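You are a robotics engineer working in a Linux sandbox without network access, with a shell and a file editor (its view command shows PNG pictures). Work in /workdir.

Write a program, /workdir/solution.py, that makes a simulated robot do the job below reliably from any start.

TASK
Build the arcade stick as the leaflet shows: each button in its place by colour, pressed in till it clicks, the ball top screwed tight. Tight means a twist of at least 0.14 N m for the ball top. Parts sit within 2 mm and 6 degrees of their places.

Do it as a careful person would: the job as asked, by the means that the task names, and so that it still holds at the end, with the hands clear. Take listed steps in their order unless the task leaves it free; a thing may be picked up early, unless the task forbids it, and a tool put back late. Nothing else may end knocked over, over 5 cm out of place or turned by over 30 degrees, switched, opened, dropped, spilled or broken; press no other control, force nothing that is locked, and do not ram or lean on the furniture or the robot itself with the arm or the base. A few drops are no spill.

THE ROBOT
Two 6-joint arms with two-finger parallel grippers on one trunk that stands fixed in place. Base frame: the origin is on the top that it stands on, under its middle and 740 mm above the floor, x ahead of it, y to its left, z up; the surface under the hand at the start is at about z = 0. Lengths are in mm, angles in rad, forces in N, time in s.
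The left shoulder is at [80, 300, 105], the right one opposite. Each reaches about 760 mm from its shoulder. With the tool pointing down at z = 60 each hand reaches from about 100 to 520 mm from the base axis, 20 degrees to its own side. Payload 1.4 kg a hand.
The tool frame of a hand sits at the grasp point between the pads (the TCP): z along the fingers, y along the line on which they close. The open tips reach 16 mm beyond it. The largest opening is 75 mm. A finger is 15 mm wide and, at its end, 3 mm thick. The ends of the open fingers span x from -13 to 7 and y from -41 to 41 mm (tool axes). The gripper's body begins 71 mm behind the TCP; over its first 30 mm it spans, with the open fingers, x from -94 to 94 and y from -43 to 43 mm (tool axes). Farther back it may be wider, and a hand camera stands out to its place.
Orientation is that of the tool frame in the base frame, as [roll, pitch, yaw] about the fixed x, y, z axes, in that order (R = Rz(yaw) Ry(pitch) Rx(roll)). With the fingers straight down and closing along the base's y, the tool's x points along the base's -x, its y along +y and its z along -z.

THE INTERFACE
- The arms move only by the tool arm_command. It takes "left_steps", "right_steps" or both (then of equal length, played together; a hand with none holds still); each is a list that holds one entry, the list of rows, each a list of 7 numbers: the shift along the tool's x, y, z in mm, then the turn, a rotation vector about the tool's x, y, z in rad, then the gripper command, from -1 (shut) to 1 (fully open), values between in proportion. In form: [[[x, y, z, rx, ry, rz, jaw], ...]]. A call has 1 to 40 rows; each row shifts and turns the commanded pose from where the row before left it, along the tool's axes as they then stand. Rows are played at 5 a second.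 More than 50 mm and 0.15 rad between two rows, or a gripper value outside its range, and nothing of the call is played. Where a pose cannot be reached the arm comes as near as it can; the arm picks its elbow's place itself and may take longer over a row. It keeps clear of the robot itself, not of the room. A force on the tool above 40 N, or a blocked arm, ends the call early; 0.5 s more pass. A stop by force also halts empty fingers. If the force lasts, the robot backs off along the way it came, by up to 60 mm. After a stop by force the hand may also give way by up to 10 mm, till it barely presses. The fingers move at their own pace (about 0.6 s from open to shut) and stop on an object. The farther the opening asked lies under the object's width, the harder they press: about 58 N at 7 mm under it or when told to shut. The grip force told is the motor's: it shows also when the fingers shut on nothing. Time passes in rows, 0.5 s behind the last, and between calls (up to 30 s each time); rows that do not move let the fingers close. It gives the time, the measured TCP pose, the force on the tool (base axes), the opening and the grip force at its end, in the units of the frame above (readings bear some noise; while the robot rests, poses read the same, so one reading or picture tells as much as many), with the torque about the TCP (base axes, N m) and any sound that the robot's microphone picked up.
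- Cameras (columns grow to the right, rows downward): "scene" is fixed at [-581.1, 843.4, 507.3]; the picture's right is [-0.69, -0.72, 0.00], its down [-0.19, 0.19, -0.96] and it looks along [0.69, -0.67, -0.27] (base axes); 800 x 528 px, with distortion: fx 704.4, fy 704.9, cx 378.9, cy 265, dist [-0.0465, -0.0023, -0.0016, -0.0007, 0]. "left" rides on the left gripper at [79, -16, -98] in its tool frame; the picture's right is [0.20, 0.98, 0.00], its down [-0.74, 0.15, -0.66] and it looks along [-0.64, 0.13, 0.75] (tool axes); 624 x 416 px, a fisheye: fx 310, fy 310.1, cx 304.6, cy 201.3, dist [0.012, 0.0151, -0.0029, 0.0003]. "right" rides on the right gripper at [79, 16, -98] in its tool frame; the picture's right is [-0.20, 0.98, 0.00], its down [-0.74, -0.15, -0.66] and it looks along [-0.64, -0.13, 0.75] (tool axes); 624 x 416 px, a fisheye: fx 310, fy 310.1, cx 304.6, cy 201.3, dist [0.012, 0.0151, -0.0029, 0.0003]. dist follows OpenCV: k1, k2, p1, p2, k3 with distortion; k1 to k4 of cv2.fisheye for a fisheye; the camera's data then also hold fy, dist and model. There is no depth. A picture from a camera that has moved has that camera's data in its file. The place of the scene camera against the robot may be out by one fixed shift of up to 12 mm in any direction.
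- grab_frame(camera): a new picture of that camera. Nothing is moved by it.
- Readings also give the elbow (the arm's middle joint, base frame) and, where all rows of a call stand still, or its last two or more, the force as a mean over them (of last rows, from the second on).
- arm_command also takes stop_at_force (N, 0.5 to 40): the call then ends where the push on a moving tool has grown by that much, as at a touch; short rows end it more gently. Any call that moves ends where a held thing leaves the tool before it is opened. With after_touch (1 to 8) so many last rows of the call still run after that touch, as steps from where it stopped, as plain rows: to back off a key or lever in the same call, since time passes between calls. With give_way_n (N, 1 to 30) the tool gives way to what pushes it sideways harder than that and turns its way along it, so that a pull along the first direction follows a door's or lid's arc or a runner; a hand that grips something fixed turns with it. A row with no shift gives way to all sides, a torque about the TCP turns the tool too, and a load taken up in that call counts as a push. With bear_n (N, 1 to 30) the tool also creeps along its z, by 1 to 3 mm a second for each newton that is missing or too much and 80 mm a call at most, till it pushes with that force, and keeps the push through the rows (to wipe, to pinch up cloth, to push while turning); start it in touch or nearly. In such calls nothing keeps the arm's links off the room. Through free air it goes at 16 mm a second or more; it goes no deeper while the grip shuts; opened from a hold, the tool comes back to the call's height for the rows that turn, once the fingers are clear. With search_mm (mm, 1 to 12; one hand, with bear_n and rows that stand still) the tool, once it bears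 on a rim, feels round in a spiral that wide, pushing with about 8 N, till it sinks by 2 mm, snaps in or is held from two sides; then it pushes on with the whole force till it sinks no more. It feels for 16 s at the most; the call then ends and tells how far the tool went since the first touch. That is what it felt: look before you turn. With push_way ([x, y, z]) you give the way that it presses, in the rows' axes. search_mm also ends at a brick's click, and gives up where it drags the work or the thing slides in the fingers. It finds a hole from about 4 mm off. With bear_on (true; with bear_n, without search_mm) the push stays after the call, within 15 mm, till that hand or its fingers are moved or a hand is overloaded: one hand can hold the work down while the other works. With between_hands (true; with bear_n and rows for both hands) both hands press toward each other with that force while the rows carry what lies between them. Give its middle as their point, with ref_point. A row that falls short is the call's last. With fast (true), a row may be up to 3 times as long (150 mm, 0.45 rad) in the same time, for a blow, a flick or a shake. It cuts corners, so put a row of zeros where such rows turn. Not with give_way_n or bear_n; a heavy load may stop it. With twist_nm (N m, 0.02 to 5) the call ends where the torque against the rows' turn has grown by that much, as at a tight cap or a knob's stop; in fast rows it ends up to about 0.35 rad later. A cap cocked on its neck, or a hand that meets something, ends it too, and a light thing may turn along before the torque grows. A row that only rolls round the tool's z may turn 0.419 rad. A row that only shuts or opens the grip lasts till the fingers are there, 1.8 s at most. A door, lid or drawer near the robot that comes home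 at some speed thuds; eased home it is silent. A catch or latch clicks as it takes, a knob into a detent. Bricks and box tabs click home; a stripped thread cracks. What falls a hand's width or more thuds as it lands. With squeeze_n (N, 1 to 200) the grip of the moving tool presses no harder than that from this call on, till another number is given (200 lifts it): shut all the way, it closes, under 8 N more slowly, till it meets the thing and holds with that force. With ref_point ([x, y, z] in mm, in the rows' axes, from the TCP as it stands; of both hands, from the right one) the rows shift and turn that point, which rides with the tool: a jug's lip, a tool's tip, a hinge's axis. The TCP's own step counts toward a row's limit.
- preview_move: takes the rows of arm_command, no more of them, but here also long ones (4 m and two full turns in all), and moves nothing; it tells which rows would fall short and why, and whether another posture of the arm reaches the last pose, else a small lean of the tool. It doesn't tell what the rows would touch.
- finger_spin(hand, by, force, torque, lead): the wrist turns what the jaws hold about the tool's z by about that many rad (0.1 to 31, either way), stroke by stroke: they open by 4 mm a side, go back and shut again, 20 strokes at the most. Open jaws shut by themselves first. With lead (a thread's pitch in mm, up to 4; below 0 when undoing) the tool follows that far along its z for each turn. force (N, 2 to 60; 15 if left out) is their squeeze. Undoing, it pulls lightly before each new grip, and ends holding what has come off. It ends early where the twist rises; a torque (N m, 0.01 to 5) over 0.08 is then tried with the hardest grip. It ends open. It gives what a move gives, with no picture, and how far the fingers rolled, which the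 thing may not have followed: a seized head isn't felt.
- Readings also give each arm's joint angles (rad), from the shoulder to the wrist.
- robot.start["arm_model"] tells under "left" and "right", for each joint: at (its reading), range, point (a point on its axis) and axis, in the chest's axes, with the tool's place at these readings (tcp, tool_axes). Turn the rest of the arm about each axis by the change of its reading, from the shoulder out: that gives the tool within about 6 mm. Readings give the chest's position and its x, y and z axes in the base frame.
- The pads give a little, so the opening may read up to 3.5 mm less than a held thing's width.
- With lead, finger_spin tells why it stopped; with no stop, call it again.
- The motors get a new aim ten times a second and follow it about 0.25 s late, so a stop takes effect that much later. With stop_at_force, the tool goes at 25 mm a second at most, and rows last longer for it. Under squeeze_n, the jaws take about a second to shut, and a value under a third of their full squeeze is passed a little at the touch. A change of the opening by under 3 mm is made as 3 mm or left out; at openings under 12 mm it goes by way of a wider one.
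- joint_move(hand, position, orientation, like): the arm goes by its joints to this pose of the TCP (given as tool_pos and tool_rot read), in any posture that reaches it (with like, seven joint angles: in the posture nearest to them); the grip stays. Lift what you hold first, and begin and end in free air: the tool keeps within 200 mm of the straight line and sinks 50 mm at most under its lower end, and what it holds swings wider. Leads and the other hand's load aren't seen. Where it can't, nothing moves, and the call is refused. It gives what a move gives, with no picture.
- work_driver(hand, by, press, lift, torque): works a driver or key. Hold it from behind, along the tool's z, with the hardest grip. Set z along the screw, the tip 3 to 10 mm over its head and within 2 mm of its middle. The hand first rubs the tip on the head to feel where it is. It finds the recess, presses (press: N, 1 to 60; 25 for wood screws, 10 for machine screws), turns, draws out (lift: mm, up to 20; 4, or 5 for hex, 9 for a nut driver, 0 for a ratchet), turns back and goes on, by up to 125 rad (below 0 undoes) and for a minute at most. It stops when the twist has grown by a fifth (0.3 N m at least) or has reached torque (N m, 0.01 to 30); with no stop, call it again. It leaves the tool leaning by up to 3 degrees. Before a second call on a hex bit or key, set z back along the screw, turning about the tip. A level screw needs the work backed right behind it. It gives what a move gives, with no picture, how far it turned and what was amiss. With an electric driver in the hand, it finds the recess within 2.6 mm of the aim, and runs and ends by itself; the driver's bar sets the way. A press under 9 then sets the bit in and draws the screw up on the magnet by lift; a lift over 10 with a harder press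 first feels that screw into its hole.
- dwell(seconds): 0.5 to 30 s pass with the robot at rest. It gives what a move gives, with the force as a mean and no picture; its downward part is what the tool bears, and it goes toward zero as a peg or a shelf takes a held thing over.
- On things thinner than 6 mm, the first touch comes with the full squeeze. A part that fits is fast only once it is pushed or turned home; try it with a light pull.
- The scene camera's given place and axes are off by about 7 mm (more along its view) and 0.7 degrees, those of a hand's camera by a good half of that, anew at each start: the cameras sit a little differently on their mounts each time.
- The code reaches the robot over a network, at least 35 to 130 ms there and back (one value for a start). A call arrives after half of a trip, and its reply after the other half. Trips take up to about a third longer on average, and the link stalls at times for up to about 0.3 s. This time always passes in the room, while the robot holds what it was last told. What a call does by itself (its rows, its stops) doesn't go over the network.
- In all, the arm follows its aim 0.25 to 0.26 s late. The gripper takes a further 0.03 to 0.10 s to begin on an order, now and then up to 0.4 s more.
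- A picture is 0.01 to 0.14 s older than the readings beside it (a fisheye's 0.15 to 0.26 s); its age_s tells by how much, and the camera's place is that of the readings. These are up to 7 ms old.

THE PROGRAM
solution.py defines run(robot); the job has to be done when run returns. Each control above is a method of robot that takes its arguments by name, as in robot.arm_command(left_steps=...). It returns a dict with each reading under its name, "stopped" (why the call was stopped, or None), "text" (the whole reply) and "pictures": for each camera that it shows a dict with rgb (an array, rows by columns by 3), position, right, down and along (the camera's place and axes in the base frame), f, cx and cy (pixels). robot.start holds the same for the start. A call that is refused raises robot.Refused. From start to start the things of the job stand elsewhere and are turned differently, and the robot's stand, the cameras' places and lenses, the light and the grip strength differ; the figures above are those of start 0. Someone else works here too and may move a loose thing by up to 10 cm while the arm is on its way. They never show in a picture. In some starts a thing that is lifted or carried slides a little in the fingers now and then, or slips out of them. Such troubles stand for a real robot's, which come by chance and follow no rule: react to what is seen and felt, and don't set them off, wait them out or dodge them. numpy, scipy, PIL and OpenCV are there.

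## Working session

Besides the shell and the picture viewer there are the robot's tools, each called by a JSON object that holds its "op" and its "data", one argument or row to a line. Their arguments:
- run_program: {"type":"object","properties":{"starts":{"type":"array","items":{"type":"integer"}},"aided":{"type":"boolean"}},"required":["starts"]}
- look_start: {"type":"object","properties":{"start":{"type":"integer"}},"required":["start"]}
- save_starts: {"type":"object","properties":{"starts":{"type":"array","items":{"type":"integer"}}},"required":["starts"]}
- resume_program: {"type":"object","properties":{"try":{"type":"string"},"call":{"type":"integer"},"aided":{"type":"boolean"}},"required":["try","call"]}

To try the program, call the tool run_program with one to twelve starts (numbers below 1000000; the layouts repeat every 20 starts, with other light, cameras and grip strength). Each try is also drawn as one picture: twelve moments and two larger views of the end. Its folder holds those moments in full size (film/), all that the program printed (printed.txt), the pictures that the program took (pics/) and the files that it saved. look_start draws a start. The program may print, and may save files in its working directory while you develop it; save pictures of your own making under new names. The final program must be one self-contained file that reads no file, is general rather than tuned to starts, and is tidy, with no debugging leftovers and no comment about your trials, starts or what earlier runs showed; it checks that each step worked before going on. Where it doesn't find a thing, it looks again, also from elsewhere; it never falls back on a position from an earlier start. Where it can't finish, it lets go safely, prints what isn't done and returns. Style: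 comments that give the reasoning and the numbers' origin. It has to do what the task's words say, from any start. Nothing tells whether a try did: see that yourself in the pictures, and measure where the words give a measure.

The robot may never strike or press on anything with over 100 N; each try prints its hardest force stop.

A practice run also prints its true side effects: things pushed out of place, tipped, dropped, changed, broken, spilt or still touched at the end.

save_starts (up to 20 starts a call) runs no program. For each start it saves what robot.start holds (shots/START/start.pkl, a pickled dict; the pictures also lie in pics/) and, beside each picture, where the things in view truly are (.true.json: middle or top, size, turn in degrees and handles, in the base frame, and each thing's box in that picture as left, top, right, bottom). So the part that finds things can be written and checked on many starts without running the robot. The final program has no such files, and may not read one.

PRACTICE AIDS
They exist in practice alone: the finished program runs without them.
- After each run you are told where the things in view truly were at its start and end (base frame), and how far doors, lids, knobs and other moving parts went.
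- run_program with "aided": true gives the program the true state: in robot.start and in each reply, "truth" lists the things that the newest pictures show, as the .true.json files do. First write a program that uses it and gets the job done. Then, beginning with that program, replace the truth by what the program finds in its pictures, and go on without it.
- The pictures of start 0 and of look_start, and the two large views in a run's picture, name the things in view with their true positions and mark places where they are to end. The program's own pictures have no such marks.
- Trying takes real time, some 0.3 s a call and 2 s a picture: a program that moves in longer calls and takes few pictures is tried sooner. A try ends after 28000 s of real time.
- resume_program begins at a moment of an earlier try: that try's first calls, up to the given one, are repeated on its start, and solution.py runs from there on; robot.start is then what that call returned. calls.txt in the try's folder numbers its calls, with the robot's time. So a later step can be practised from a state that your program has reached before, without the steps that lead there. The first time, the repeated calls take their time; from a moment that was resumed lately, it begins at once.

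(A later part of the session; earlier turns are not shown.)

```bash
cd /workdir; cat src/70_hand.py
```

```text
# --------------------------------------------------------------------------------------------------
# A hand at the bench: choosing its poses, moving clear of things, and steering what it holds by sight
# --------------------------------------------------------------------------------------------------
HOVER = 32.0           # over a grasp: the fingertips are then well above the tallest part
TRAVEL_HEIGHT = 145.0  # of the TCP: a button hanging 33 mm under it passes over the shaft
PARKING_TURN = 0.3     # outward; farther, and the right wrist comes near the wall
TOUCH = 5.0            # N; a part that slides in freely raises the force read by 3 N at most
SPARE_OPENING = 15.0   # the jaws open this much wider than the part that they are to take
TIP = np.array([-2.5, 0.0, 15.5])  # the middle of the fingertips in tool axes
TIP_CORNERS = np.array([[x, y, z] for x, z in ((-10, 13.3), (5.1, 16.3)) for y in (-1, 1)])

TURNS = np.array([frame(rot(heading * UP)) for heading in np.radians(np.arange(0, 360, 15))])
PITCHES = np.array([frame(rot(pitch * Y) @ DOWNWARD) for pitch in np.arange(-3.1, 3.15, 0.1)])
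# Every way to hold a turned part, in its axes: the jaws close across its axis, at any turn and pitch.
HOLDS = (TURNS[:, None] @ PITCHES).reshape(-1, 4, 4)

# The washer's way past the sleeve's top: mm toward its low side, mm up, and how far it is swung back to level.
# The sideways moves are longer than its play, since the wrist gives way by about 4 mm for each newton.
WASHER_WAY = ((1.2, 4.5, 0), (4, 3.5, 0), (4, 0, 0), (-5, 0, 0), (-5, -2, 0.4), (-2, -7, 0.4), (0, -9, 0.4))

# A grasp is `direct` if the part can go straight to its seat in it; a mere pinch has no `axis` for the part.
Plan = namedtuple("Plan", "cost hand part axis tool opening direct")


def carried(tools, points):
    """Where points given in tool axes are, at each of many tool poses."""
    return points @ np.swapaxes(tools[:, :3, :3], 1, 2) + tools[:, None, :3, 3]


def above_floor(tools, opening, height):
    """The tool poses, each raised as far as it takes for its fingertips to stay at this height or above."""
    lowest = carried(tools, TIP_CORNERS * [1, opening / 2, 1])[..., 2].min(1)
    tools = tools.copy()
    tools[:, 2, 3] += np.maximum(height - lowest, 0)
    return tools


def withdrawn(tool, length):
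    """The pose from which the fingers come down on this one without moving across their pads."""
    return shifted(tool, length * unit(UP - tool[2, 1] * tool[:3, 1]))


def gripped(pose):
    """A part's pose in tool axes once the jaws have centred and squared it; its y is the tool's."""
    axis = unit(pose[:3, 2] * [1, 0, 1])
    return frame(np.c_[np.cross(Y, axis), Y, axis], pose[:3, 3] * [1, 0, 1])


class Hand(Arm):
    """An arm that knows the bench and the part in its fingers."""

    def __init__(self, robot, name, bench):
        super().__init__(robot, name)
        self.bench = bench
        self.kind = None              # of the part in the fingers
        self.taken = self.held = None  # its pose in tool axes when it was gripped, and when it was last seen
        self.case_error = np.eye(4)   # how the case lay off its known pose when this hand last saw it
        self.failed = []              # poses that came to nothing
        self.parked = False

    # ---- choosing poses

    def clearance(self, tools, opening, skip=None):
        """How near the hand and its load come to anything, at each tool pose."""
        # Points on the fingers' edges (see FINGER), on the gripper's body round the roll axis, and on the camera.
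        edges = (([6, 3.5, 15.5], [6, 8, -12], 4), ([6, 12, -23], [6, 27, -59], 4),
                 ([-10, 3.5, 15.5], [-67, 10, -53], 8), ([-12, 8, -12], [-30, 18, -56], 4))
        finger = np.vstack([np.linspace(*edge) for edge in edges]) + opening / 2 * Y
        barrel = [52 * circle(10) - back * UP for back in (25, 50, 75, 100)]
        face = [share * (circle(int(20 * share)) * [60, 48, 0] - 10 * X) for share in (0.4, 0.6, 0.8, 1)]
        body = np.vstack(face + barrel) + [-44, 0, -71]
        camera = self.mount[:3, 3] + 22 * DIRECTIONS[::20]
        load = apply(self.held, self.kind.shape.rings(6)[[0, -1]]) if self.kind else []
        points = np.vstack([finger, finger * [1, -1, 1], body, camera, *load])
        placed = carried(tools, points)
        # The fingertips and the load are meant to come close to what is under them.
        grace = 12.0 * (norm(points[:, [0, 2]] - TIP[[0, 2]], axis=1) < 30)[:, None] * UP
        hand = np.minimum(self.bench.clearance(placed, skip), self.bench.headroom(placed + grace)).min(1)
        # The sideways wrist joint's motor does not roll with the hand; it stands out by 95 mm along its axis.
        motor = 60 * level(np.pi + self.solve(tools)[:, 5]) - WRIST_TO_TCP
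        return np.minimum(hand, self.bench.clearance(carried(tools, motor[:, None]))[:, 0] - 40)

    def rate(self, tools, opening, skip, rise, least_clear=1.5):
        """A cost for working at each tool pose and up to `rise` above it; infinite where it cannot be done."""
        room = np.minimum(self.room(tools), self.room(frame(place=rise * UP) @ tools))
        # A plan made with empty fingers keeps a reserve, for the part is never held quite as planned.
        least_room, least_clear = (0.0, -1) if self.kind else (0.05, least_clear)
        clear, reached = np.full(len(tools), -np.inf), room > least_room
        if reached.any():
            clear[reached] = self.clearance(tools[reached], opening, skip)
        # The wrist is soft: the fingers give way sideways under a push unless they are right below it.
        slant = norm((tools[:, :3, :3] @ unit(WRIST_TO_TCP))[:, :2], axis=1)
        # Beyond 12 mm from things and 0.2 rad from a joint's limit, the arm's errors no longer matter.
        cost = 4 * np.maximum(1 - clear / 12, 0) ** 2 + np.maximum(1 - room / 0.2, 0) ** 2 + 3 * slant ** 2
        cost += 0.1 * self.solve(tools)[:, 5] ** 2
        for pose in self.failed:
            cost += 3 * self.alike(tools, pose, 25, 0.45)
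        return np.where(clear > least_clear, cost, np.inf)

    @staticmethod
    def alike(tools, pose, distance, angle):
        return ((norm(tools[..., :3, 3] - pose[:3, 3], axis=-1) < distance)
                & (np.sum(tools[..., :3, :3] * pose[:3, :3], (-2, -1)) > 1 + 2 * np.cos(angle)))

    def eyes(self, tools):
        return (tools @ self.mount)[..., :3, 3]

    def poising(self, place, opening, part=None):
        """The cost and the tool pose for holding the fingertips at a place, with a good view of the part if any."""
        tools = frame(place=place) @ HOLDS[HOLDS[:, 2, 2] < -0.7] @ frame(place=-TIP)
        cost = self.rate(tools, opening, place, 8) + 0.1 * ~self.alike(tools, self.tool, 60, 0.15)
        if part:
            cost += 3 * self.bench.poorly_seen(part, self.eyes(tools)) + 6 * self.bench.hidden(part, self.eyes(tools))
        return cost.min(), tools[cost.argmin()]

    def placing(self, kind, held, seat):
        """The cost and the tool pose for offering a part, held so, to its seat on the case."""
        foot = apply(self.bench.case.pose @ self.case_error, seat)
        tools = frame(place=foot) @ TURNS @ kind.offered @ inv(held)
        cost = self.rate(tools, 2 * kind.shape.radius + 8, foot, 12)
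        rise = unit(apply(tools[0], self.mount[:3, 3]) - foot)[2]
        cost += (1 - rise) ** 2 if rise > 0.3 else np.inf  # the camera has to look down on the panel
        cost += 4 * max(tools[0, 2, 2] + 0.45, 0)  # fingers that lie nearly level give way under a push
        if kind is DUST_WASHER:  # it ends level, half way down the shaft
            cost += self.rate(frame(place=foot - 20 * UP) @ TURNS @ inv(held), 2 * WASHER.radius + 8, foot, 28)
        if kind is BALL_TOP:  # it has to be turned there, by 30 degrees either way at least
            cost = np.mean([np.roll(cost, k) for k in range(-2, 3)], 0)
        return cost.min(), tools[cost.argmin()]

    def plan(self, part, seat, loyalty):
        """The best way to take a part: so that it can go straight to its seat, or else just to move it.

        A grasp other than the one that the hand stands over has to be better by `loyalty`.
        """
        shape, axis = part.kind.shape, part.pose[:3, 2]
        opening, lying = 2 * shape.radius + SPARE_OPENING, part.lying
        # For a low part the tips feel for the ground, whose height the arm knows to 2 mm only.
        ground = self.bench.floor(part.place)
        lowest = ground + np.clip(part.floor + shape.foot_depth(axis) - ground - 8, -2.5, 2.5)
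        rolled = shape is BALL and axis[2] < 0.99  # it has to settle on its flat before its axis can be trusted
        best, placings = Plan(np.inf, self, part, axis, None, opening, False), {}
        for axis in (axis, -axis) if shape is SLEEVE and lying else (axis,):  # the sleeve's ends are alike
            pose = frame(tilt_to(axis) @ rot(lying * np.arctan2(axis[1], axis[0]) * UP), part.place)
            # The jaws square a lying button or sleeve that they meet a little askew.
            grips = [frame(rot(skew * UP) @ pose[:3, :3], apply(pose, shape.grip * UP))
                     for skew in ((0, 0.25, -0.25) if lying and shape is not BALL else (0,))]
            tools = np.vstack([grip @ HOLDS @ frame(place=shape.overlap * UP - TIP) for grip in grips])
            tools = tools[(tools[:, 2, 2] < -0.55) & (np.abs(tools[:, 2, 1]) < (0.1 if lying else 0.4))]
            tools = above_floor(tools, opening, lowest)
            costs = self.rate(tools, opening, part.place, HOVER)
            costs += 5 * tools[:, 2, 1] ** 2 + 40 * (tools[:, :3, 1] @ axis) ** 2
            costs += 3 * self.bench.hidden(part, self.eyes(tools) + HOVER / 2 * UP)
            costs += loyalty * ~self.alike(tools, self.tool, 60, 0.09 * max(loyalty, 1) ** 0.5)
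            for k in np.argsort(costs):
                if costs[k] >= best.cost:
                    break
                held = gripped(inv(tools[k]) @ pose)
                pitch = round(np.arctan2(held[0, 2], held[2, 2]), 2)
                if pitch not in placings:
                    placings[pitch] = np.inf if rolled else 1.5 * self.placing(part.kind, held, seat)[0]
                # Setting it down to take it anew is a detour, the longer the less upright it gets on the way.
                # To be tipped onto its side, an upside-down part has to be taken at a good slant.
                detour = 7 + 2 * held[2, 2] + (not lying) * 3 + 8 * max(held[2, 2] - 0.7, 0)
                cost = costs[k] + min(placings[pitch], detour)
                if cost < best.cost:
                    best = Plan(cost, self, part, axis, tools[k], opening, placings[pitch] < detour)
        return best

    def plan_pinch(self, part, loyalty):
        """The last resort for a part that has rolled against something: any grasp that just gets round it."""
        shape = part.kind.shape
        axis = UP if shape is BALL else part.pose[:3, 2]
        opening = max(2 * shape.radius, shape.height * norm(axis[:2])) + 9
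        middle = frame(rot(np.arctan2(axis[1], axis[0]) * UP), part.place)
        holds = middle @ HOLDS[HOLDS[:, 2, 2] < -0.6]
        tools = np.vstack([holds @ frame(rot(roll * X)) @ frame(place=[aside, 0, 5] - TIP)
                           for roll in (-0.25, 0, 0.25) for aside in (-4, 4)])
        along = np.abs(tools[:, :3, 1] @ axis)
        tools = above_floor(tools[(along < 0.3) | (along > 0.95)], opening, part.floor - 2.5 * (shape is WASHER))
        costs = self.rate(tools, opening, part.place, HOVER, -2) + 5 * tools[:, 2, 1] ** 2
        costs += loyalty * ~self.alike(tools, self.tool, 60, 0.09 * max(loyalty, 1) ** 0.5)
        return Plan(20 + costs.min(), self, part, None, tools[costs.argmin()], opening, False)

    # ---- moving

    def lifted(self, tool):
        """The posture over a pose at travelling height, leaning outward as far as the wrist's range demands."""
        across, place = level(self.solve(tool)[0] + np.pi / 2), np.r_[tool[:2, 3], max(tool[2, 3], TRAVEL_HEIGHT)]
        leaning = [frame(rot(-lean * across) @ tool[:3, :3], place) for lean in np.arange(0, 1.2, 0.05)]
        return max(map(self.motors_for, leaning), key=lambda motors: min(self.slack(motors), 0.08))

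    @staticmethod
    def folded(turn):
        """A posture with the hand drawn in and 250 mm up, above everything but the leaflet."""
        return np.array([turn, 0.0, 1.3, 1.45, 0.0, 0.0])

    def route(self, end):
        """Postures that lead up and over to a high one: straight, or drawn in if something is in the way."""
        start = self.lifted(self.tool)
        if self.bench.table is None:  # nothing is known yet, and the hands are where they started
            return [start, self.folded(start[0]), end]
        inward = [self.folded(self.side * min(self.side * motors[0], PARKING_TURN)) for motors in (start, end)]
        tried = []
        for route in ([start, end], [start, self.folded(start[0]), self.folded(end[0]), end], [start, *inward, end]):
            passed = [self.true_tool(motors) for a, b in zip(route, route[1:]) for motors in np.linspace(a, b, 20)]
            clear = self.clearance(np.array(passed), max(self.jaw, self.opening))
            if clear.min() > min(14, clear[0] - 2, clear[-1] - 2):
                return route
            tried.append((clear.min(), route))
        return max(tried, key=lambda entry: entry[0])[1]

    def travel(self, tool):
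        """Go to a tool pose: up and over, unless it is about right above or below."""
        near = self.alike(frame(tool[:3, :3], np.r_[tool[:2, 3], self.tool[2, 3]]), self.tool, 12, 0.25)
        self.parked = False
        self.settle(tool, [] if near else self.route(self.lifted(tool)))

    def park(self):
        """Wait to the side, out of the other arm's way."""
        if not self.parked:
            self.play(self.spaced(self.route(self.folded(PARKING_TURN * self.side))))
            self.parked = True

    def survey(self, turns, nod=0.0):
        """Views straight down from 300 mm, as the arm swings from the middle of the table to its own side."""
        for turn in turns:
            posture = np.r_[turn * self.side, 0.08 - nod / 2, 1.35 + 1.5 * nod, 1.48, np.r_[0.35, -1.4] * self.side]
            if self.tool[2, 3] < 180:
                self.play(self.spaced(self.route(self.folded(posture[0]))))
            self.jaw, self.parked = 0, False  # shut fingers hide less
            self.play(self.spaced([posture] * 3))
            self.take_reading()
            yield self.look()

    # ---- holding and steering

    def come_down(self, tool):
        """Lower the open fingers to a grasp in stages, so that one that lands on something does not press hard."""
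        top, idle = self.tool, self.push
        for rest, most in ((14, 2 * TOUCH), (7, 2 * TOUCH), (0, 5 * TOUCH)):  # the tips may end on the ground
            self.slide(withdrawn(tool, rest), 8)
            if self.push - idle > most:
                self.slide(top)
                raise Trouble("the hand rests on something")

    def pick_up(self, kind, pose):
        """Shut the jaws on a part that lies at this pose in tool axes, and lift it."""
        low, wide = self.tool, self.jaw
        self.kind, self.held = kind, gripped(pose)
        try:
            self.set_jaw(0, kind.squeeze)
            self.check_grip()
            self.slide(shifted(low, HOVER * UP))
            self.check_grip()
        except Trouble:  # a poor hold would not last the way, so the part goes back where it lay
            if self.loaded:
                self.slide(low)
            self.release(wide - self.opening)
            self.slide(withdrawn(low, HOVER))
            raise
        # The pads may have pushed it along the floor. That is the one way left open, since one picture tells
        # little along the line of sight, unless the part is wide and plain enough for its size to tell.
        lying = abs((self.tool @ pose)[2, 2]) < 0.7
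        way = X + UP if kind in (DUST_WASHER, BALL_TOP) else UP if lying else X
        self.taken = self.held
        self.taken = self.held = self.find_held(self.look(), way, differing)

    def pinch(self, part):
        """Lift a part anyhow. It is counted as upright, and so it will be set down again just as it lies."""
        upright = frame(place=np.r_[part.place[:2], part.floor + part.kind.shape.height / 2])
        self.kind, self.held = part.kind, gripped(inv(self.tool) @ upright)
        self.set_jaw(0, 20)
        if not self.loaded:
            self.release(SPARE_OPENING)
        self.slide(shifted(self.tool, HOVER * UP))
        if not self.loaded:
            raise Trouble("the jaws are empty")

    def find_held(self, view, way, contrast=None):
        """The held part's pose in tool axes, if it has moved mainly this way (in its own axes) since it was taken."""
        starts = [np.r_[shift * unit(way), 0, 0, 0] for shift in (-8, -4, 4, 8)]
        if self.kind is DUST_WASHER:
            starts += [np.r_[0, 0, 0, swing * Y] for swing in (-0.6, -0.3, 0.3, 0.6)]
        spread = np.maximum(3 * way, 0.25)
        return outline_fit(view, self.kind, self.taken, spread, (5, 4, 3, 2, 2), contrast, starts).held

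    @property
    def loaded(self):
        return bool(self.kind) and self.opening > self.kind.shape.radius and self.reading("grasp_force") > 5

    def check_grip(self):
        """The jaws have to stand at the part's width."""
        # The pads give by up to 3.5 mm, and a button held by its body is 3 mm thinner than its flange.
        if not -5 < self.opening - 2 * self.kind.shape.radius < 2:
            raise Trouble(f"the jaws stand at {self.opening:.0f} mm")

    def release(self, spare):
        self.set_jaw(self.opening + spare)
        self.kind = self.held = None

    def find_case(self, view):
        """The case's pose as it appears to this hand here, the arm's errors included."""
        case, hidden = self.bench.case, finger_mask(view)
        if self.kind:
            hidden |= silhouette(view, apply(view.tool @ self.held, 1.15 * self.kind.shape.rings(16)))
        fit = case.follow(view, case.pose @ self.case_error, 0.003, hidden) or case.search(view)
        if not fit:
            self.failed.append(self.tool)
            raise Trouble("the panel is not to be seen")
        error = step_between(case.pose, fit.case) * [1, 1, 1, 0, 0, 1]
        if norm(error[:2]) > 20:  # several times what a calibrated arm errs by
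            case.pose = case.pose @ twist(error * [1, 1, 0, 0, 0, 1])
            raise Trouble("the case has been moved")
        self.case_error = twist(error)
        return fit.case

    def locate(self):
        """From a new picture: the case's pose, and the held part's pose in case axes."""
        self.check_grip()
        view = self.look()
        # Its weight or a touch may have slid it down or up between the pads.
        end_on = abs(unit(apply(inv(self.taken), self.mount[:3, 3]))[2]) > 0.85  # then that cannot be seen
        way = X + UP if self.kind is DUST_WASHER else X if end_on else UP
        self.held = self.find_held(view, way)
        case = self.find_case(view)
        return case, inv(case) @ view.tool @ self.held

    def foot(self):
        """Where a new picture shows the held part's foot, in case axes."""
        return apply(self.locate()[1], self.kind.shape.foot)

    def steer(self, spot, tolerance):
        """Set the held part as it is to be offered, its foot at a spot in case axes; returns where the foot is."""
        for attempt in range(8):
            if self.push > 3 * TOUCH:
                self.failed.append(self.tool)
                raise Trouble("the hand rests on something")
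            case, part = self.locate()
            foot = apply(part, self.kind.shape.foot)
            if attempt == 7 or attempt and norm((foot - spot) * [1, 1, 0.3]) < tolerance * (1 + 0.15 * attempt):
                return foot
            move = frame(tilt_to((part @ inv(self.kind.offered))[:3, 2]).T, spot) @ frame(place=-foot)
            self.settle(case @ move @ inv(case) @ self.tool)

    def lower(self, drops, sway=0.0):
        """Go down by each of these lengths in turn, as long as nothing bears the held part; tells if all went."""
        idle = self.push
        for k, drop in enumerate(drops):
            self.slide(shifted(self.tool, -drop * UP), *((0.6, sway) if k and sway else (2.5,)))
            if self.push - idle > TOUCH:
                return False
        return True

    def lower_onto_thread(self, drop):
        """The ball's bore takes 4 mm of the shaft before the thread bears it; tells if it sank that far."""
        self.lower([drop + 4.5])
        return self.foot()[2] < SHAFT_HEIGHT - 2.5

    def offer(self, seat, enters, spacing):
        """Steer the held part over its seat and lower it by `enters`, which tells whether it went in.

        The picture tells least along the camera's line of sight. A part that stands on the rim is at a known
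        height, which settles that; if it still does not go in, places `spacing` mm apart are tried round it.
        """
        along = unit((inv(self.bench.case.pose) @ self.tool)[:3, 0] * [1, 1, 0])
        around = ((0, 0), (0, 0), (1, 0), (-1, 0), (0, 1), (0, -1), (2, 0), (-2, 0))
        for attempt, (ahead, aside) in enumerate(around, 1):
            foot = self.steer(seat + 5 * UP + spacing * (ahead * along + aside * np.cross(UP, along)), spacing / 3)
            top = self.tool
            if enters(foot[2] - seat[2]):
                return
            sunk = seat[2] - self.foot()[2] - 0.5
            if sunk > 5:  # it is in, and has only rubbed on the way
                return
            sight, most = unit(self.held[:3, 3] - self.mount[:3, 3]), 5 / attempt ** 2
            self.taken = shifted(self.held, sight * np.clip(sunk, -most, most) / (self.tool[2, :3] @ sight))
            self.slide(top)
            self.settle(top)
        raise Misfit("it does not go into its place")

    def work_over(self, seat, ledge):
        """Lower the tipped washer over the shaft's end, and past the sleeve's top at the height `ledge`.

        Its hole is only 1.5 mm wider than the sleeve, too little for the arm. So its low side is brought down
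        well clear of the sleeve and then drawn against it, which centres the hole.
        """
        for height in ledge - np.array([0.3, 1.8, -1, 0.3]):
            foot = self.steer(seat + 7 * UP, 0.8)
            top, idle, washer = self.tool, self.push, self.tool @ self.held
            downhill = unit(washer[:3, 2] * [1, 1, 0])
            pivot = apply(washer, WASHER.foot - WASHER.window * X)
            for out, up, swing in WASHER_WAY:
                shift = out * downhill + (height + up - foot[2]) * UP
                self.slide(frame(rot(swing * np.cross(downhill, UP)), pivot + shift) @ shifted(top, -pivot), 3)
                if self.push - idle > TOUCH and not swing:
                    break
            if self.foot()[2] < ledge - 6:
                return
            self.slide(shifted(self.tool, (top[2, 3] - self.tool[2, 3]) * UP), 4)
            if angle_between(self.taken[:3, 2], self.held[:3, 2]) > 0.3:
                raise Trouble("it has swung round in the fingers")
            self.settle(top)
        raise Misfit("it does not pass the sleeve")

    def wind_back(self, arc, squeeze):
        """Swing the open jaws back to the first of an arc's postures, and grip."""
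        self.play(self.spaced(arc[np.argmin(norm(arc - self.aim, axis=1))::-1], 45))
        self.take_reading()  # the hand creeps off by up to a millimetre with each stroke
        self.play([arc[0]])
        self.set_jaw(0, squeeze)

    def run_down(self, arc):
        """Turn what is between the jaws through an arc; tells whether a rising twist ended that early."""
        self.wind_back(arc, 35)  # the pads then bear 0.4 N m before they slip and walk off
        stopped = self.send(arc, twist_nm=0.2)
        self.set_jaw(2 * BALL.radius + SPARE_OPENING)
        return bool(stopped)

    def tighten(self, arc, torque):
        """Turn on in small steps till the twist reads this much at rest; tells whether it came to that."""
        self.wind_back(arc, 200)
        # Steps of 0.02 rad: against the thread's end the wrist winds up by about 0.2 N m with each.
        for motors in np.linspace(arc[:-1], arc[1:], 6, endpoint=False, axis=1).reshape(-1, 6)[1:]:
            self.play([motors])
            tight = self.reading("moment")[2] >= torque
            if tight:
                break
        self.set_jaw(2 * BALL.radius + SPARE_OPENING)
        return tight
```

```bash
cd /workdir; cat src/60_bench.py; cat w/hang.py; cat w/wdg.py
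```

```text
# --------------------------------------------------------------------------------------------------
# The bench: where the loose parts lie, and what the hands have to keep clear of
# --------------------------------------------------------------------------------------------------
# The kit's mat lies centred under the case. Sizes as measured on plan views.
MAT_HALF, MAT_HEIGHT = np.array([140.0, 320.0]), 4.0
PEGS, PEG_HEIGHT = np.array([[-50.0, 190, 0], [20, -190, 0]]), 13.0    # for the sleeve and the ball
RACK, RACK_HEIGHT = np.array([-105.0, 220, 0]), 11.0                   # two ribs that bear the washer
SHAFT_HEIGHT = 35.0                                                    # over the panel
ARM_FOOT, FOOT_PLATE_HALF = np.array([60.0, 300.0]), (42, 110)         # of either arm, in the base frame
LEAFLET_HALF_WIDTH, LEAFLET_HALF_DEPTH, LEAFLET_LEAN = 210.0, 96.0, 0.35  # it stands like a tent

CLOSE = 220.0  # a look from nearer than this tells a part from a shadow, and how it lies
STEEP = 0.55   # the sine of a sight at which an error in a thing's height shifts it by under twice as much


def bare(view):
    """The pixels that show the green table or the blue mat."""
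    ground = tinted(view, [Tone(GREENS, (GREY[1], 1), (0, 9)), Tone(BLUES, (0.3, 1), (0, 9))])
    return (ground > TEAL.mask(view) | SHAFT_SLEEVE.mask(view)).astype(np.uint8)


def gap(*excesses):
    """The signed distance from a body, given how far a point lies beyond each of its faces."""
    excess = np.stack(np.broadcast_arrays(*excesses))
    return norm(np.maximum(excess, 0), axis=0) + np.minimum(excess.max(0), 0)


class Part:
    """A loose part: its pose, the height it rests on, and the view that shows it best."""

    def __init__(self, kind, place, floor, view, doubt):
        self.kind, self.pose, self.floor, self.view, self.doubt = kind, frame(place=place), floor, view, doubt
        self.match = None     # of its sighting in that view, once it is measured
        self.proved = np.inf  # the least distance from which it has been seen for sure

    @property
    def place(self):
        return self.pose[:3, 3]

    @property
    def eye(self):
        return self.view.pose[:3, 3]

    @property
    def lying(self):
        return abs(self.pose[2, 2]) < 0.7

    @property
    def sure(self):
        """Shadows and corners may look like a colourless part, but not like a washer that barely shows on the panel."""
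        faint = self.kind is DUST_WASHER and self.floor == PANEL_HEIGHT
        return self.match > (0.9 if self.kind.coloured or faint else 1.2)

    @property
    def handicap(self):
        """Of two alike, a poorly seen part is taken last, and a button that is in the way on the panel first."""
        return -10 if self.floor == PANEL_HEIGHT and not self.kind.black else 30 * max(1.45 - self.match, 0)


class Bench:
    """All that has been seen of the table and the things on it."""

    def __init__(self):
        self.case, self.parts = Case(), []
        self.mat = None                      # its axes are those of the case as it stood at first
        self.leaflet = None                  # its axes start in the middle of its front foot
        self.table = None                    # its middle and half size; there may be a wall at any side
        self.clutter = np.zeros((0, 3))      # points on things that are no part of the job
        self.spots = np.zeros((0, 3))        # flat places to set a part down on
        self.ball_axis = UP                  # the ball top comes standing on the flat round its bore
        self.upset = set()                   # the kinds of which a part may have been dropped or knocked over

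    @property
    def rack(self):
        return np.r_[apply(self.mat, RACK)[:2], RACK_HEIGHT]

    def floor(self, points):
        """The height of the panel, mat or table under the points."""
        over = [np.all(np.abs(apply(inv(pose), points)[..., :2]) < half, -1)
                for pose, half in ((self.case.pose, PANEL_HALF), (self.mat, MAT_HALF))]
        return np.select(over, [PANEL_HEIGHT, MAT_HEIGHT])

    def mat_edge(self, place):
        """How far a place lies beyond the mat's nearest edge, and the outward direction there."""
        offsets = apply(inv(self.mat), place)[:2]
        k = np.argmax(np.abs(offsets) - MAT_HALF)
        return abs(offsets[k]) - MAT_HALF[k], np.sign(offsets[k]) * self.mat[:3, k]

    def support(self, place, shape):
        """The height that a part rests on beside the case; over the mat's edge it leans, and sinks by degrees."""
        return np.interp(self.mat_edge(place)[0], [-2, shape.radius - 3, shape.radius], [MAT_HEIGHT, MAT_HEIGHT / 2, 0])

    def at_rest(self, part, seen):
        """The axis of a part that is seen at this pose. Pictures tell a lean poorly; the floor allows only a few."""
        shape, axis = part.kind.shape, self.ball_axis if part.kind is BALL_TOP else seen[:3, 2]
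        if shape in BUTTONS and part.floor < PANEL_HEIGHT:
            beyond, outward = self.mat_edge(seen[:3, 3])
            foot, at_edge = shape.radii[0], 0 < beyond < shape.radius + 2
            if axis[2] > 0.87:  # its foot may slope from the mat to the table, which shifts its middle out by 4 mm
                leans = at_edge and (axis @ outward > 0.09 or 5 < beyond < foot - 2)
                return rot(leans * np.arcsin(MAT_HEIGHT / max(foot, foot + beyond - 4)) * np.cross(UP, outward))[:, 2]
            if abs(axis[2]) < 0.3 and not at_edge:  # it lies on its foot and its wider flange
                return unit(unit(axis * [1, 1, 0]) + 0.085 * UP)
        # At these leans the sleeve would topple and the ball roll.
        return UP if angle_between(axis, UP) < {SLEEVE: 0.5, BALL: 0.3}.get(shape, 0.09) else axis

    def paper(self, view):
        """The pixels that the leaflet's front covers, and a little more."""
        foot = np.linspace([-3, -LEAFLET_HALF_WIDTH - 5, 0], [-3, LEAFLET_HALF_WIDTH + 5, 0], 12)
        ridge = foot + LEAFLET_HALF_DEPTH * (X + UP / np.tan(LEAFLET_LEAN))
        corners = apply(self.leaflet, np.linspace(foot, ridge, 4))  # in tiles, since the lens bends long lines
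        return np.max([silhouette(view, corners[i:i + 2, j:j + 2]) for i in range(3) for j in range(11)], 0)

    def on_panel(self, view, kind):
        """The pixels that have a kind's colour and stand out from the panel."""
        face = self.case.silhouette(view) > finger_mask(view)
        if not kind.black or not face.any():
            return kind.mask(view)
        # The washer is only a fifth darker than the panel, whose own brightness varies by more than that.
        blue = cv2.GaussianBlur(view.rgb[..., 2], (0, 0), 1)
        usual = cv2.medianBlur(np.uint8(np.where(face, blue, np.median(blue[face]))), 91)
        return kind.mask(view) & (blue < 0.9 * usual)

    def patches(self, view, kind, lost):
        """The outlines of the patches that have a kind's colour.

        The case is black, grey and white, so a colourless kind is looked for on it only when one is `lost`.
        """
        def disc(width):
            return cv2.getStructuringElement(cv2.MORPH_ELLIPSE, (width, width))

        mask = colour = kind.mask(view)
        if not kind.coloured:
            mask = np.uint8(colour > self.case.silhouette(view, 3, PANEL_HEIGHT - MAT_HEIGHT) | self.paper(view))
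        if lost and not kind.coloured:
            foot = (8 if kind.black else 28) * circle(12)  # the shaft stands in a pale disc
            shaft = silhouette(view, apply(self.case.pose, SHAFT + [foot, 8 * circle(12) + SHAFT_HEIGHT * UP]))
            mask |= self.on_panel(view, kind) & (self.case.silhouette(view, -2) > shaft)
            mask = colour & cv2.morphologyEx(cv2.morphologyEx(mask, cv2.MORPH_OPEN, disc(3)), cv2.MORPH_CLOSE, disc(9))
        thinnest = 13 if lost and kind is WHITE else 5  # px; the panel's white lines come out 6 wide
        mask = cv2.morphologyEx(np.uint8(mask > finger_mask(view)), cv2.MORPH_OPEN, disc(thinnest))
        return [outline[:, 0] for outline in cv2.findContours(mask, cv2.RETR_EXTERNAL, cv2.CHAIN_APPROX_NONE)[0]]

    def blobs(self, view, lost):
        """The patches of about a part's size that lie on the table, the mat or the panel, as parts."""
        hidden, ground, face, eye = finger_mask(view), bare(view), self.case.silhouette(view, -7), view.pose[:3, 3]
        for kind in KINDS:
            for outline in self.patches(view, kind, kind is lost):
                middle = outline.mean(0)
                if covered(face, outline).any():
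                    floor = PANEL_HEIGHT
                elif kind is DUST_WASHER and norm(view.on_level(middle, RACK_HEIGHT) - self.rack) < 12:
                    floor = RACK_HEIGHT
                else:
                    floor = self.support(view.on_level(middle, (MAT_HEIGHT + kind.shape.height) / 2), kind.shape)
                place = view.on_level(middle, floor + kind.shape.height / 2)
                distance = norm(place - eye)
                across = (view.rays(outline) @ tilt_to(eye - place))[:, :2] * distance
                # Blur takes a pixel or two off each side of a patch.
                width, length = np.sort(cv2.minAreaRect(across.astype(np.float32))[1]) + 3 * distance / view.focal[0]
                radius, diagonal = kind.shape.radius, np.hypot(2 * kind.shape.radius, kind.shape.height)
                sized = 1.2 * radius < width < 3.6 * radius and 1.5 * radius < length < 1.5 * diagonal
                if not (sized and distance < 480 and unit(eye - place)[2] > STEEP):
                    continue
                # A loose part has ground round it. A colourless patch that is cut off may belong to the robot.
                around = outline + 4 * unit(outline - middle)
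                cut_off = np.mean(covered(hidden, around) | ~view.inside(around))
                if floor == PANEL_HEIGHT:
                    seats = apply(self.case.pose, HOLES[list(self.case.filled)])
                    loose = np.all(norm(seats - view.on_level(middle, PANEL_HEIGHT + 4), axis=1) > 12)
                else:
                    loose = np.mean(covered(ground, around)) > 0.25
                plate = np.all(np.abs(np.abs(place[:2]) - ARM_FOOT) < FOOT_PLATE_HALF)
                if loose and cut_off < (0.35 if kind.coloured else 0.1) and self.inset(place) > 12 and not plate:
                    yield Part(kind, place, floor, view, distance * (1 + 4 * cut_off))

    def notice(self, view, lost=None):
        """Bring the list of loose parts up to date with a picture."""
        ground = bare(view)

        def gone(part):
            pixels = view.project(part.place + np.vstack([4 * circle(4), 11 * circle(10)]))
            return norm(part.place - view.pose[:3, 3]) < 400 and np.all(view.inside(pixels) & covered(ground, pixels))

        def ghost(part):
            """The dark or pale side of another part, which lies on the same line of sight."""
            sight = unit(part.place - part.eye)
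            return not part.kind.coloured and any(
                norm(np.cross(other.place - part.place, sight)) < other.kind.shape.radius + 3
                for other in self.parts if KINDS.index(other.kind) < KINDS.index(part.kind))

        self.parts = [part for part in self.parts if not gone(part)]
        for blob in self.blobs(view, lost):
            same = [part for part in self.parts if part.kind is blob.kind and norm(part.place - blob.place) < 25]
            if all(blob.doubt < 0.9 * part.doubt for part in same) and not ghost(blob):
                if same:
                    blob.pose[:3, :3], blob.proved = same[0].pose[:3, :3], same[0].proved
                if blob.kind.coloured or self.measure(blob):
                    self.parts = [part for part in self.parts if part not in same] + [blob]
        self.parts = [part for part in self.parts if not ghost(part)]

    def map_out(self, views):
        """Find the leaflet, other things and the free places in a plan view made of all the pictures."""
        self.mat = self.case.pose
        shown, free, pale, gaudy = np.zeros((4, *PLAN.shape[:2]), np.float32)
        for view in views:
            pixels, near = view.project(PLAN), norm(PLAN - view.pose[:3, 3], axis=-1) < 520
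            seen = near & view.inside(pixels) & ~covered(finger_mask(view), pixels)
            _, saturation, brightness = view.tones
            shown += seen
            free += seen & covered(bare(view), pixels)
            pale += seen & covered((saturation < 0.25) & (brightness > 0.8) & (bare(view) == 0), pixels)
            gaudy += seen & covered((saturation > 0.4) & (bare(view) == 0), pixels)
        free, pale, gaudy = np.array([free, pale, gaudy]) / np.maximum(shown, 1)

        # The leaflet's foot is a line with paper behind it, and bare table before it and beyond its ends.
        patch = PLAN[:60, :200] - PLAN[30, 100]
        guesses = []
        for turn in np.radians(np.arange(-14, 15)):
            x, y, _ = np.moveaxis(patch @ rot(turn * UP), -1, 0)
            paper = (x >= 0) & (np.abs(y) < LEAFLET_HALF_WIDTH)
            pattern = np.float32(2 * paper - 1) * (np.abs(x) < 12) * (np.abs(y) < LEAFLET_HALF_WIDTH + 30)
            _, score, _, (j, i) = cv2.minMaxLoc(cv2.matchTemplate(pale - free, pattern, cv2.TM_CCORR))
            guesses.append((score, turn, i, j))
        _, turn, i, j = max(guesses)
        self.leaflet = frame(rot(turn * UP), PLAN[i + 30, j + 100])

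        # A coloured patch wider than any part is clutter. A free place has room for a part and the open fingers.
        def wide(cells, radius):
            return cv2.distanceTransform(cells.astype(np.uint8), cv2.DIST_L2, 3) * PLAN_CELL > radius

        self.clutter = PLAN[::8, ::8][~wide(~wide(gaudy > 0.7, 24), 24)[::8, ::8]]
        floors = self.floor(PLAN)
        flat = wide((free > 0.3) & (floors == 0), 32) | wide((free > 0.3) & (floors == MAT_HEIGHT), 32)
        self.spots = (PLAN + floors[..., None] * UP)[::12, ::12][flat[::12, ::12]]
        table = PLAN[wide(free > 0.5, 10)][:, :2]
        self.table = (table.max(0) + table.min(0)) / 2, np.ptp(table, axis=0) / 2 + 10

    def hidden(self, part, eyes):
        """The share of a part that the case hides from each of these eyes."""
        points = part.place + 0.8 * min(part.kind.shape.radius, part.kind.shape.height / 2) * DIRECTIONS[::20]
        lines = points[:, None] + np.arange(0, 150, 5)[:, None] * unit(eyes[..., None, :] - points)[..., None, :]
        return ((self.floor(lines) == PANEL_HEIGHT) & (lines[..., 2] < PANEL_HEIGHT)).any(-1).mean(-1)

    def poorly_seen(self, part, eyes):
        """Whether each eye sees too little of a part to tell how it lies: from low down, end on or past the case."""
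        sights = unit(eyes - part.place)
        end_on = np.abs(sights @ part.pose[:3, 2]) > (0.7 if part.lying else 0.93)
        return (sights[..., 2] < STEEP) | end_on | (self.hidden(part, eyes) > 0.15)

    def measure(self, part, known=False):
        """Find how a part lies from its outline in its view, or refine what is known; tells whether it was there."""
        view, hidden, shape = part.view, finger_mask(part.view), part.kind.shape
        poor = self.poorly_seen(part, part.eye) and part.proved < np.inf
        floor = None if unit(part.eye - part.place)[2] < (0.7 if poor and part.lying else STEEP) else part.floor
        known = known or poor or floor is None
        askew = part.floor == PANEL_HEIGHT and shape in BUTTONS  # it may hang in a hole
        # From above, a button's two ends look much alike, so it is not taken to be upside down without a cause.
        rests = RESTS[shape] & (~UPSIDE_DOWN | (part.kind in self.upset)) | askew
        axes, play = ([part.pose[:3, 2]], 10) if known else (DIRECTIONS[rests], 24)
        colour = part.kind.wide_mask(view) if known else part.kind.mask(view)
        if part.floor < PANEL_HEIGHT:
            hidden = hidden | self.case.silhouette(view)
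        elif part.kind.black:
            colour = self.on_panel(view, part.kind)
        sighting = Sighting(view, shape, colour, hidden, part.place, floor, axes, play)
        part.match = sighting.match * (self.hidden(part, part.eye) < 0.7)
        if part.sure:
            part.proved = min(part.proved, norm(part.place - part.eye))
            if shape is BALL and BALL_TOP in self.upset:
                self.ball_axis = ball_axis(view, sighting.pose[:3, 3], self.ball_axis)
            part.pose = frame(tilt_to(self.at_rest(part, sighting.pose)), sighting.pose[:3, 3])
        return part.sure

    def inset(self, points):
        """How far each point lies inside the table's far edge and its sides."""
        middle, half = self.table
        return np.minimum(middle[0] + half[0] - points[..., 0], half[1] - np.abs(points[..., 1] - middle[1]))

    def clearance(self, points, skip=None):
        """How far each point is from the nearest thing that stands about, but for what is at the place `skip`."""
        # Upright cylinders as x, y, radius and top: first the camera pole, which leans back, and the arms' feet.
        posts = [(0, 0, 50, 900), (-80, 0, 85, 900), (*ARM_FOOT, 68, 200), (*ARM_FOOT * [1, -1], 68, 200),
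                 (*apply(self.case.pose, SHAFT)[:2], 10, PANEL_HEIGHT + SHAFT_HEIGHT),
                 (*self.rack[:2], 16, RACK_HEIGHT)]
        posts += [(*peg[:2], 4, PEG_HEIGHT) for peg in apply(self.mat, PEGS)]
        posts += [(*point[:2], 14, 45) for point in self.clutter]
        posts += [(*part.place[:2], max(part.kind.shape.radius, 10) + 2, part.floor + part.kind.shape.height + 2)
                  for part in self.parts]
        posts = np.array([post for post in posts if skip is None or norm(post[:2] - skip[:2]) > 12])
        apart = norm(points[..., None, :2] - posts[:, :2], axis=-1)
        x, y, z = np.moveaxis(apply(inv(self.leaflet), points), -1, 0)
        face = (np.abs(x - LEAFLET_HALF_DEPTH) - LEAFLET_HALF_DEPTH) * np.cos(LEAFLET_LEAN) + z * np.sin(LEAFLET_LEAN)
        return np.min([gap(apart - posts[:, 2], points[..., 2:] - posts[:, 3]).min(-1),
                       gap(face, np.abs(y) - LEAFLET_HALF_WIDTH), self.inset(points)], 0)

    def headroom(self, points):
        """How far each point is from the table, the mat and the case."""
        distance = points[..., 2]
        for pose, half, height in ((self.case.pose, PANEL_HALF, PANEL_HEIGHT), (self.mat, MAT_HALF, MAT_HEIGHT)):
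            x, y, _ = np.moveaxis(np.abs(apply(inv(pose), points)), -1, 0)
            distance = np.minimum(distance, gap(x - half[0], y - half[1], points[..., 2] - height))
        return distance
"""re-measure the buttons that hang in holes, in recorded views"""
import pickle,glob,sys,json,cv2,numpy as np
from multiprocessing import Pool
from lib import *
np.set_printoptions(precision=1,suppress=True,linewidth=200); cv2.setNumThreads(1)
def one(run):
    D=pickle.load(open(run+'/dev.pkl','rb')); V=D['views']
    fs=sorted([f for f in glob.glob(run+'/pics/*.png') if 'scene' not in f],key=lambda f:int(f.split('/')[-1].split('_')[0]))[-len(V):]
    F={v['n']:(v,f) for v,f in zip(V,fs)}; out=[]; done=set()
    for r in D['rec']:
        if r['what']!='measure' or 'button' not in r['kind'] or r['true'] is None or not 0<r['true'][2]<14.5 or r['n'] in done: continue
        v,f=F[r['n']]
        if 'fetch' not in v['where']: continue
        done.add(r['n']); kind=[k for k in KINDS if k.name==r['kind']][0]; C=r['case']; t=r['true']
        view=View(dict(v['pic'],rgb=cv2.imread(f)[:,:,::-1]),v['opening']).place(v['tool'],v['mount'])
        try: view.balance(colour_cast(view,C))
        except Exception: pass
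        k=norm(HOLES-t,axis=1).argmin(); ax=C[:3,:3]@(np.sin(np.radians(r['tilt']))*unit((t-HOLES[k])*[1,1,0])+np.cos(np.radians(r['tilt']))*UP)
        B=Bench(); B.case.pose=B.mat=C; B.case.filled=set(range(v['tag'][1])); B.upset={kind}; B.leaflet=C@frame(place=[170,0,-56]); B.table=(np.array([300,0]),np.array([600,700]))
        P=[p for p in B.blobs(view,kind) if p.kind is kind and norm(p.place-apply(C,t))<25]
        old=(apply(inv(C),r['pose'][:3,3])-t,np.degrees(angle_between(r['pose'][:3,2],ax)),r['sure'])
        new=None
        if P: s=B.measure(P[0]); new=(apply(inv(C),P[0].place)-t,np.degrees(angle_between(P[0].pose[:3,2],ax)),P[0].match)
        sight=unit(view.pose[:3,3]-apply(C,t))
        out.append((run[-3:],r['n'],r['kind'][:4],r['tilt'],sight[2],sight@ax,old,new))
    return out
if __name__=='__main__':
    R=sum(Pool(4).map(one,sorted(glob.glob('/workdir/runs/'+sys.argv[1]+'_*'))),[])
    if len(sys.argv)>2:
        for a,n,k,t,s,e,o,w in R: print(a,n,k,t,f'up {s:.2f} end {e:.2f} old {norm(o[0][:2]):.0f},{o[0][2]:.0f} {o[1]:.0f}d {int(o[2])}',w and f'new {norm(w[0][:2]):.0f},{w[0][2]:.0f} {w[1]:.0f}d {w[2]:.2f}')
    W=[r[7] for r in R if r[7]]; S=[w for w in W if w[2]>.9]
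    print(len(R),'blobs',len(W),'sure',len(S),'xy',np.percentile([norm(w[0][:2]) for w in S],[50,90]),'z',np.percentile([w[0][2] for w in S],[10,50,90]),'axis',np.percentile([w[1] for w in S],[25,50,75,90]),'good',sum(w[1]<14 and norm(w[0])<5 for w in S))
# dev: let go of each button cocked in its hole once
import random as _rnd
del STEPS[10:]
_W=set(); _ins=Job.insert
def _ins2(s,step):
    if step.hole in _W: return _ins(s,step)
    _W.add(step.hole); h=s.hand; r=_rnd.Random(str(h.reply['time'])+str(h.aim))
    cost,tool=h.placing(h.kind,h.held,step.seat)
    if cost==np.inf: return _ins(s,step)
    h.travel(shifted(tool,11*UP)); h.steer(step.seat+6*UP,.7); case,part=h.locate()
    want=frame(rot(r.uniform(.25,.45)*level(r.uniform(0,7))),step.seat)@frame(place=r.uniform(7,9.5)*UP)
    ax=np.cross(part[:3,2],want[:3,2]); move=frame(rot(ax),want[:3,3])@frame(place=-part[:3,3])
    T=case@move@inv(case)@h.tool
    h.slide(shifted(T,15*UP),8); h.slide(T,2.5); h.release(10); h.slide(withdrawn(h.tool,25)); log(' COCKED')
Job.insert=_ins2
def _sp(s,r,step):
    t,T=_truth(s.robot,step.kind.name,step.seat); log(' SEEN',r,t is not None and (_r(t-step.seat,0),T['tilt']))
_wrap(Job,'seen_in_place',_sp)
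```

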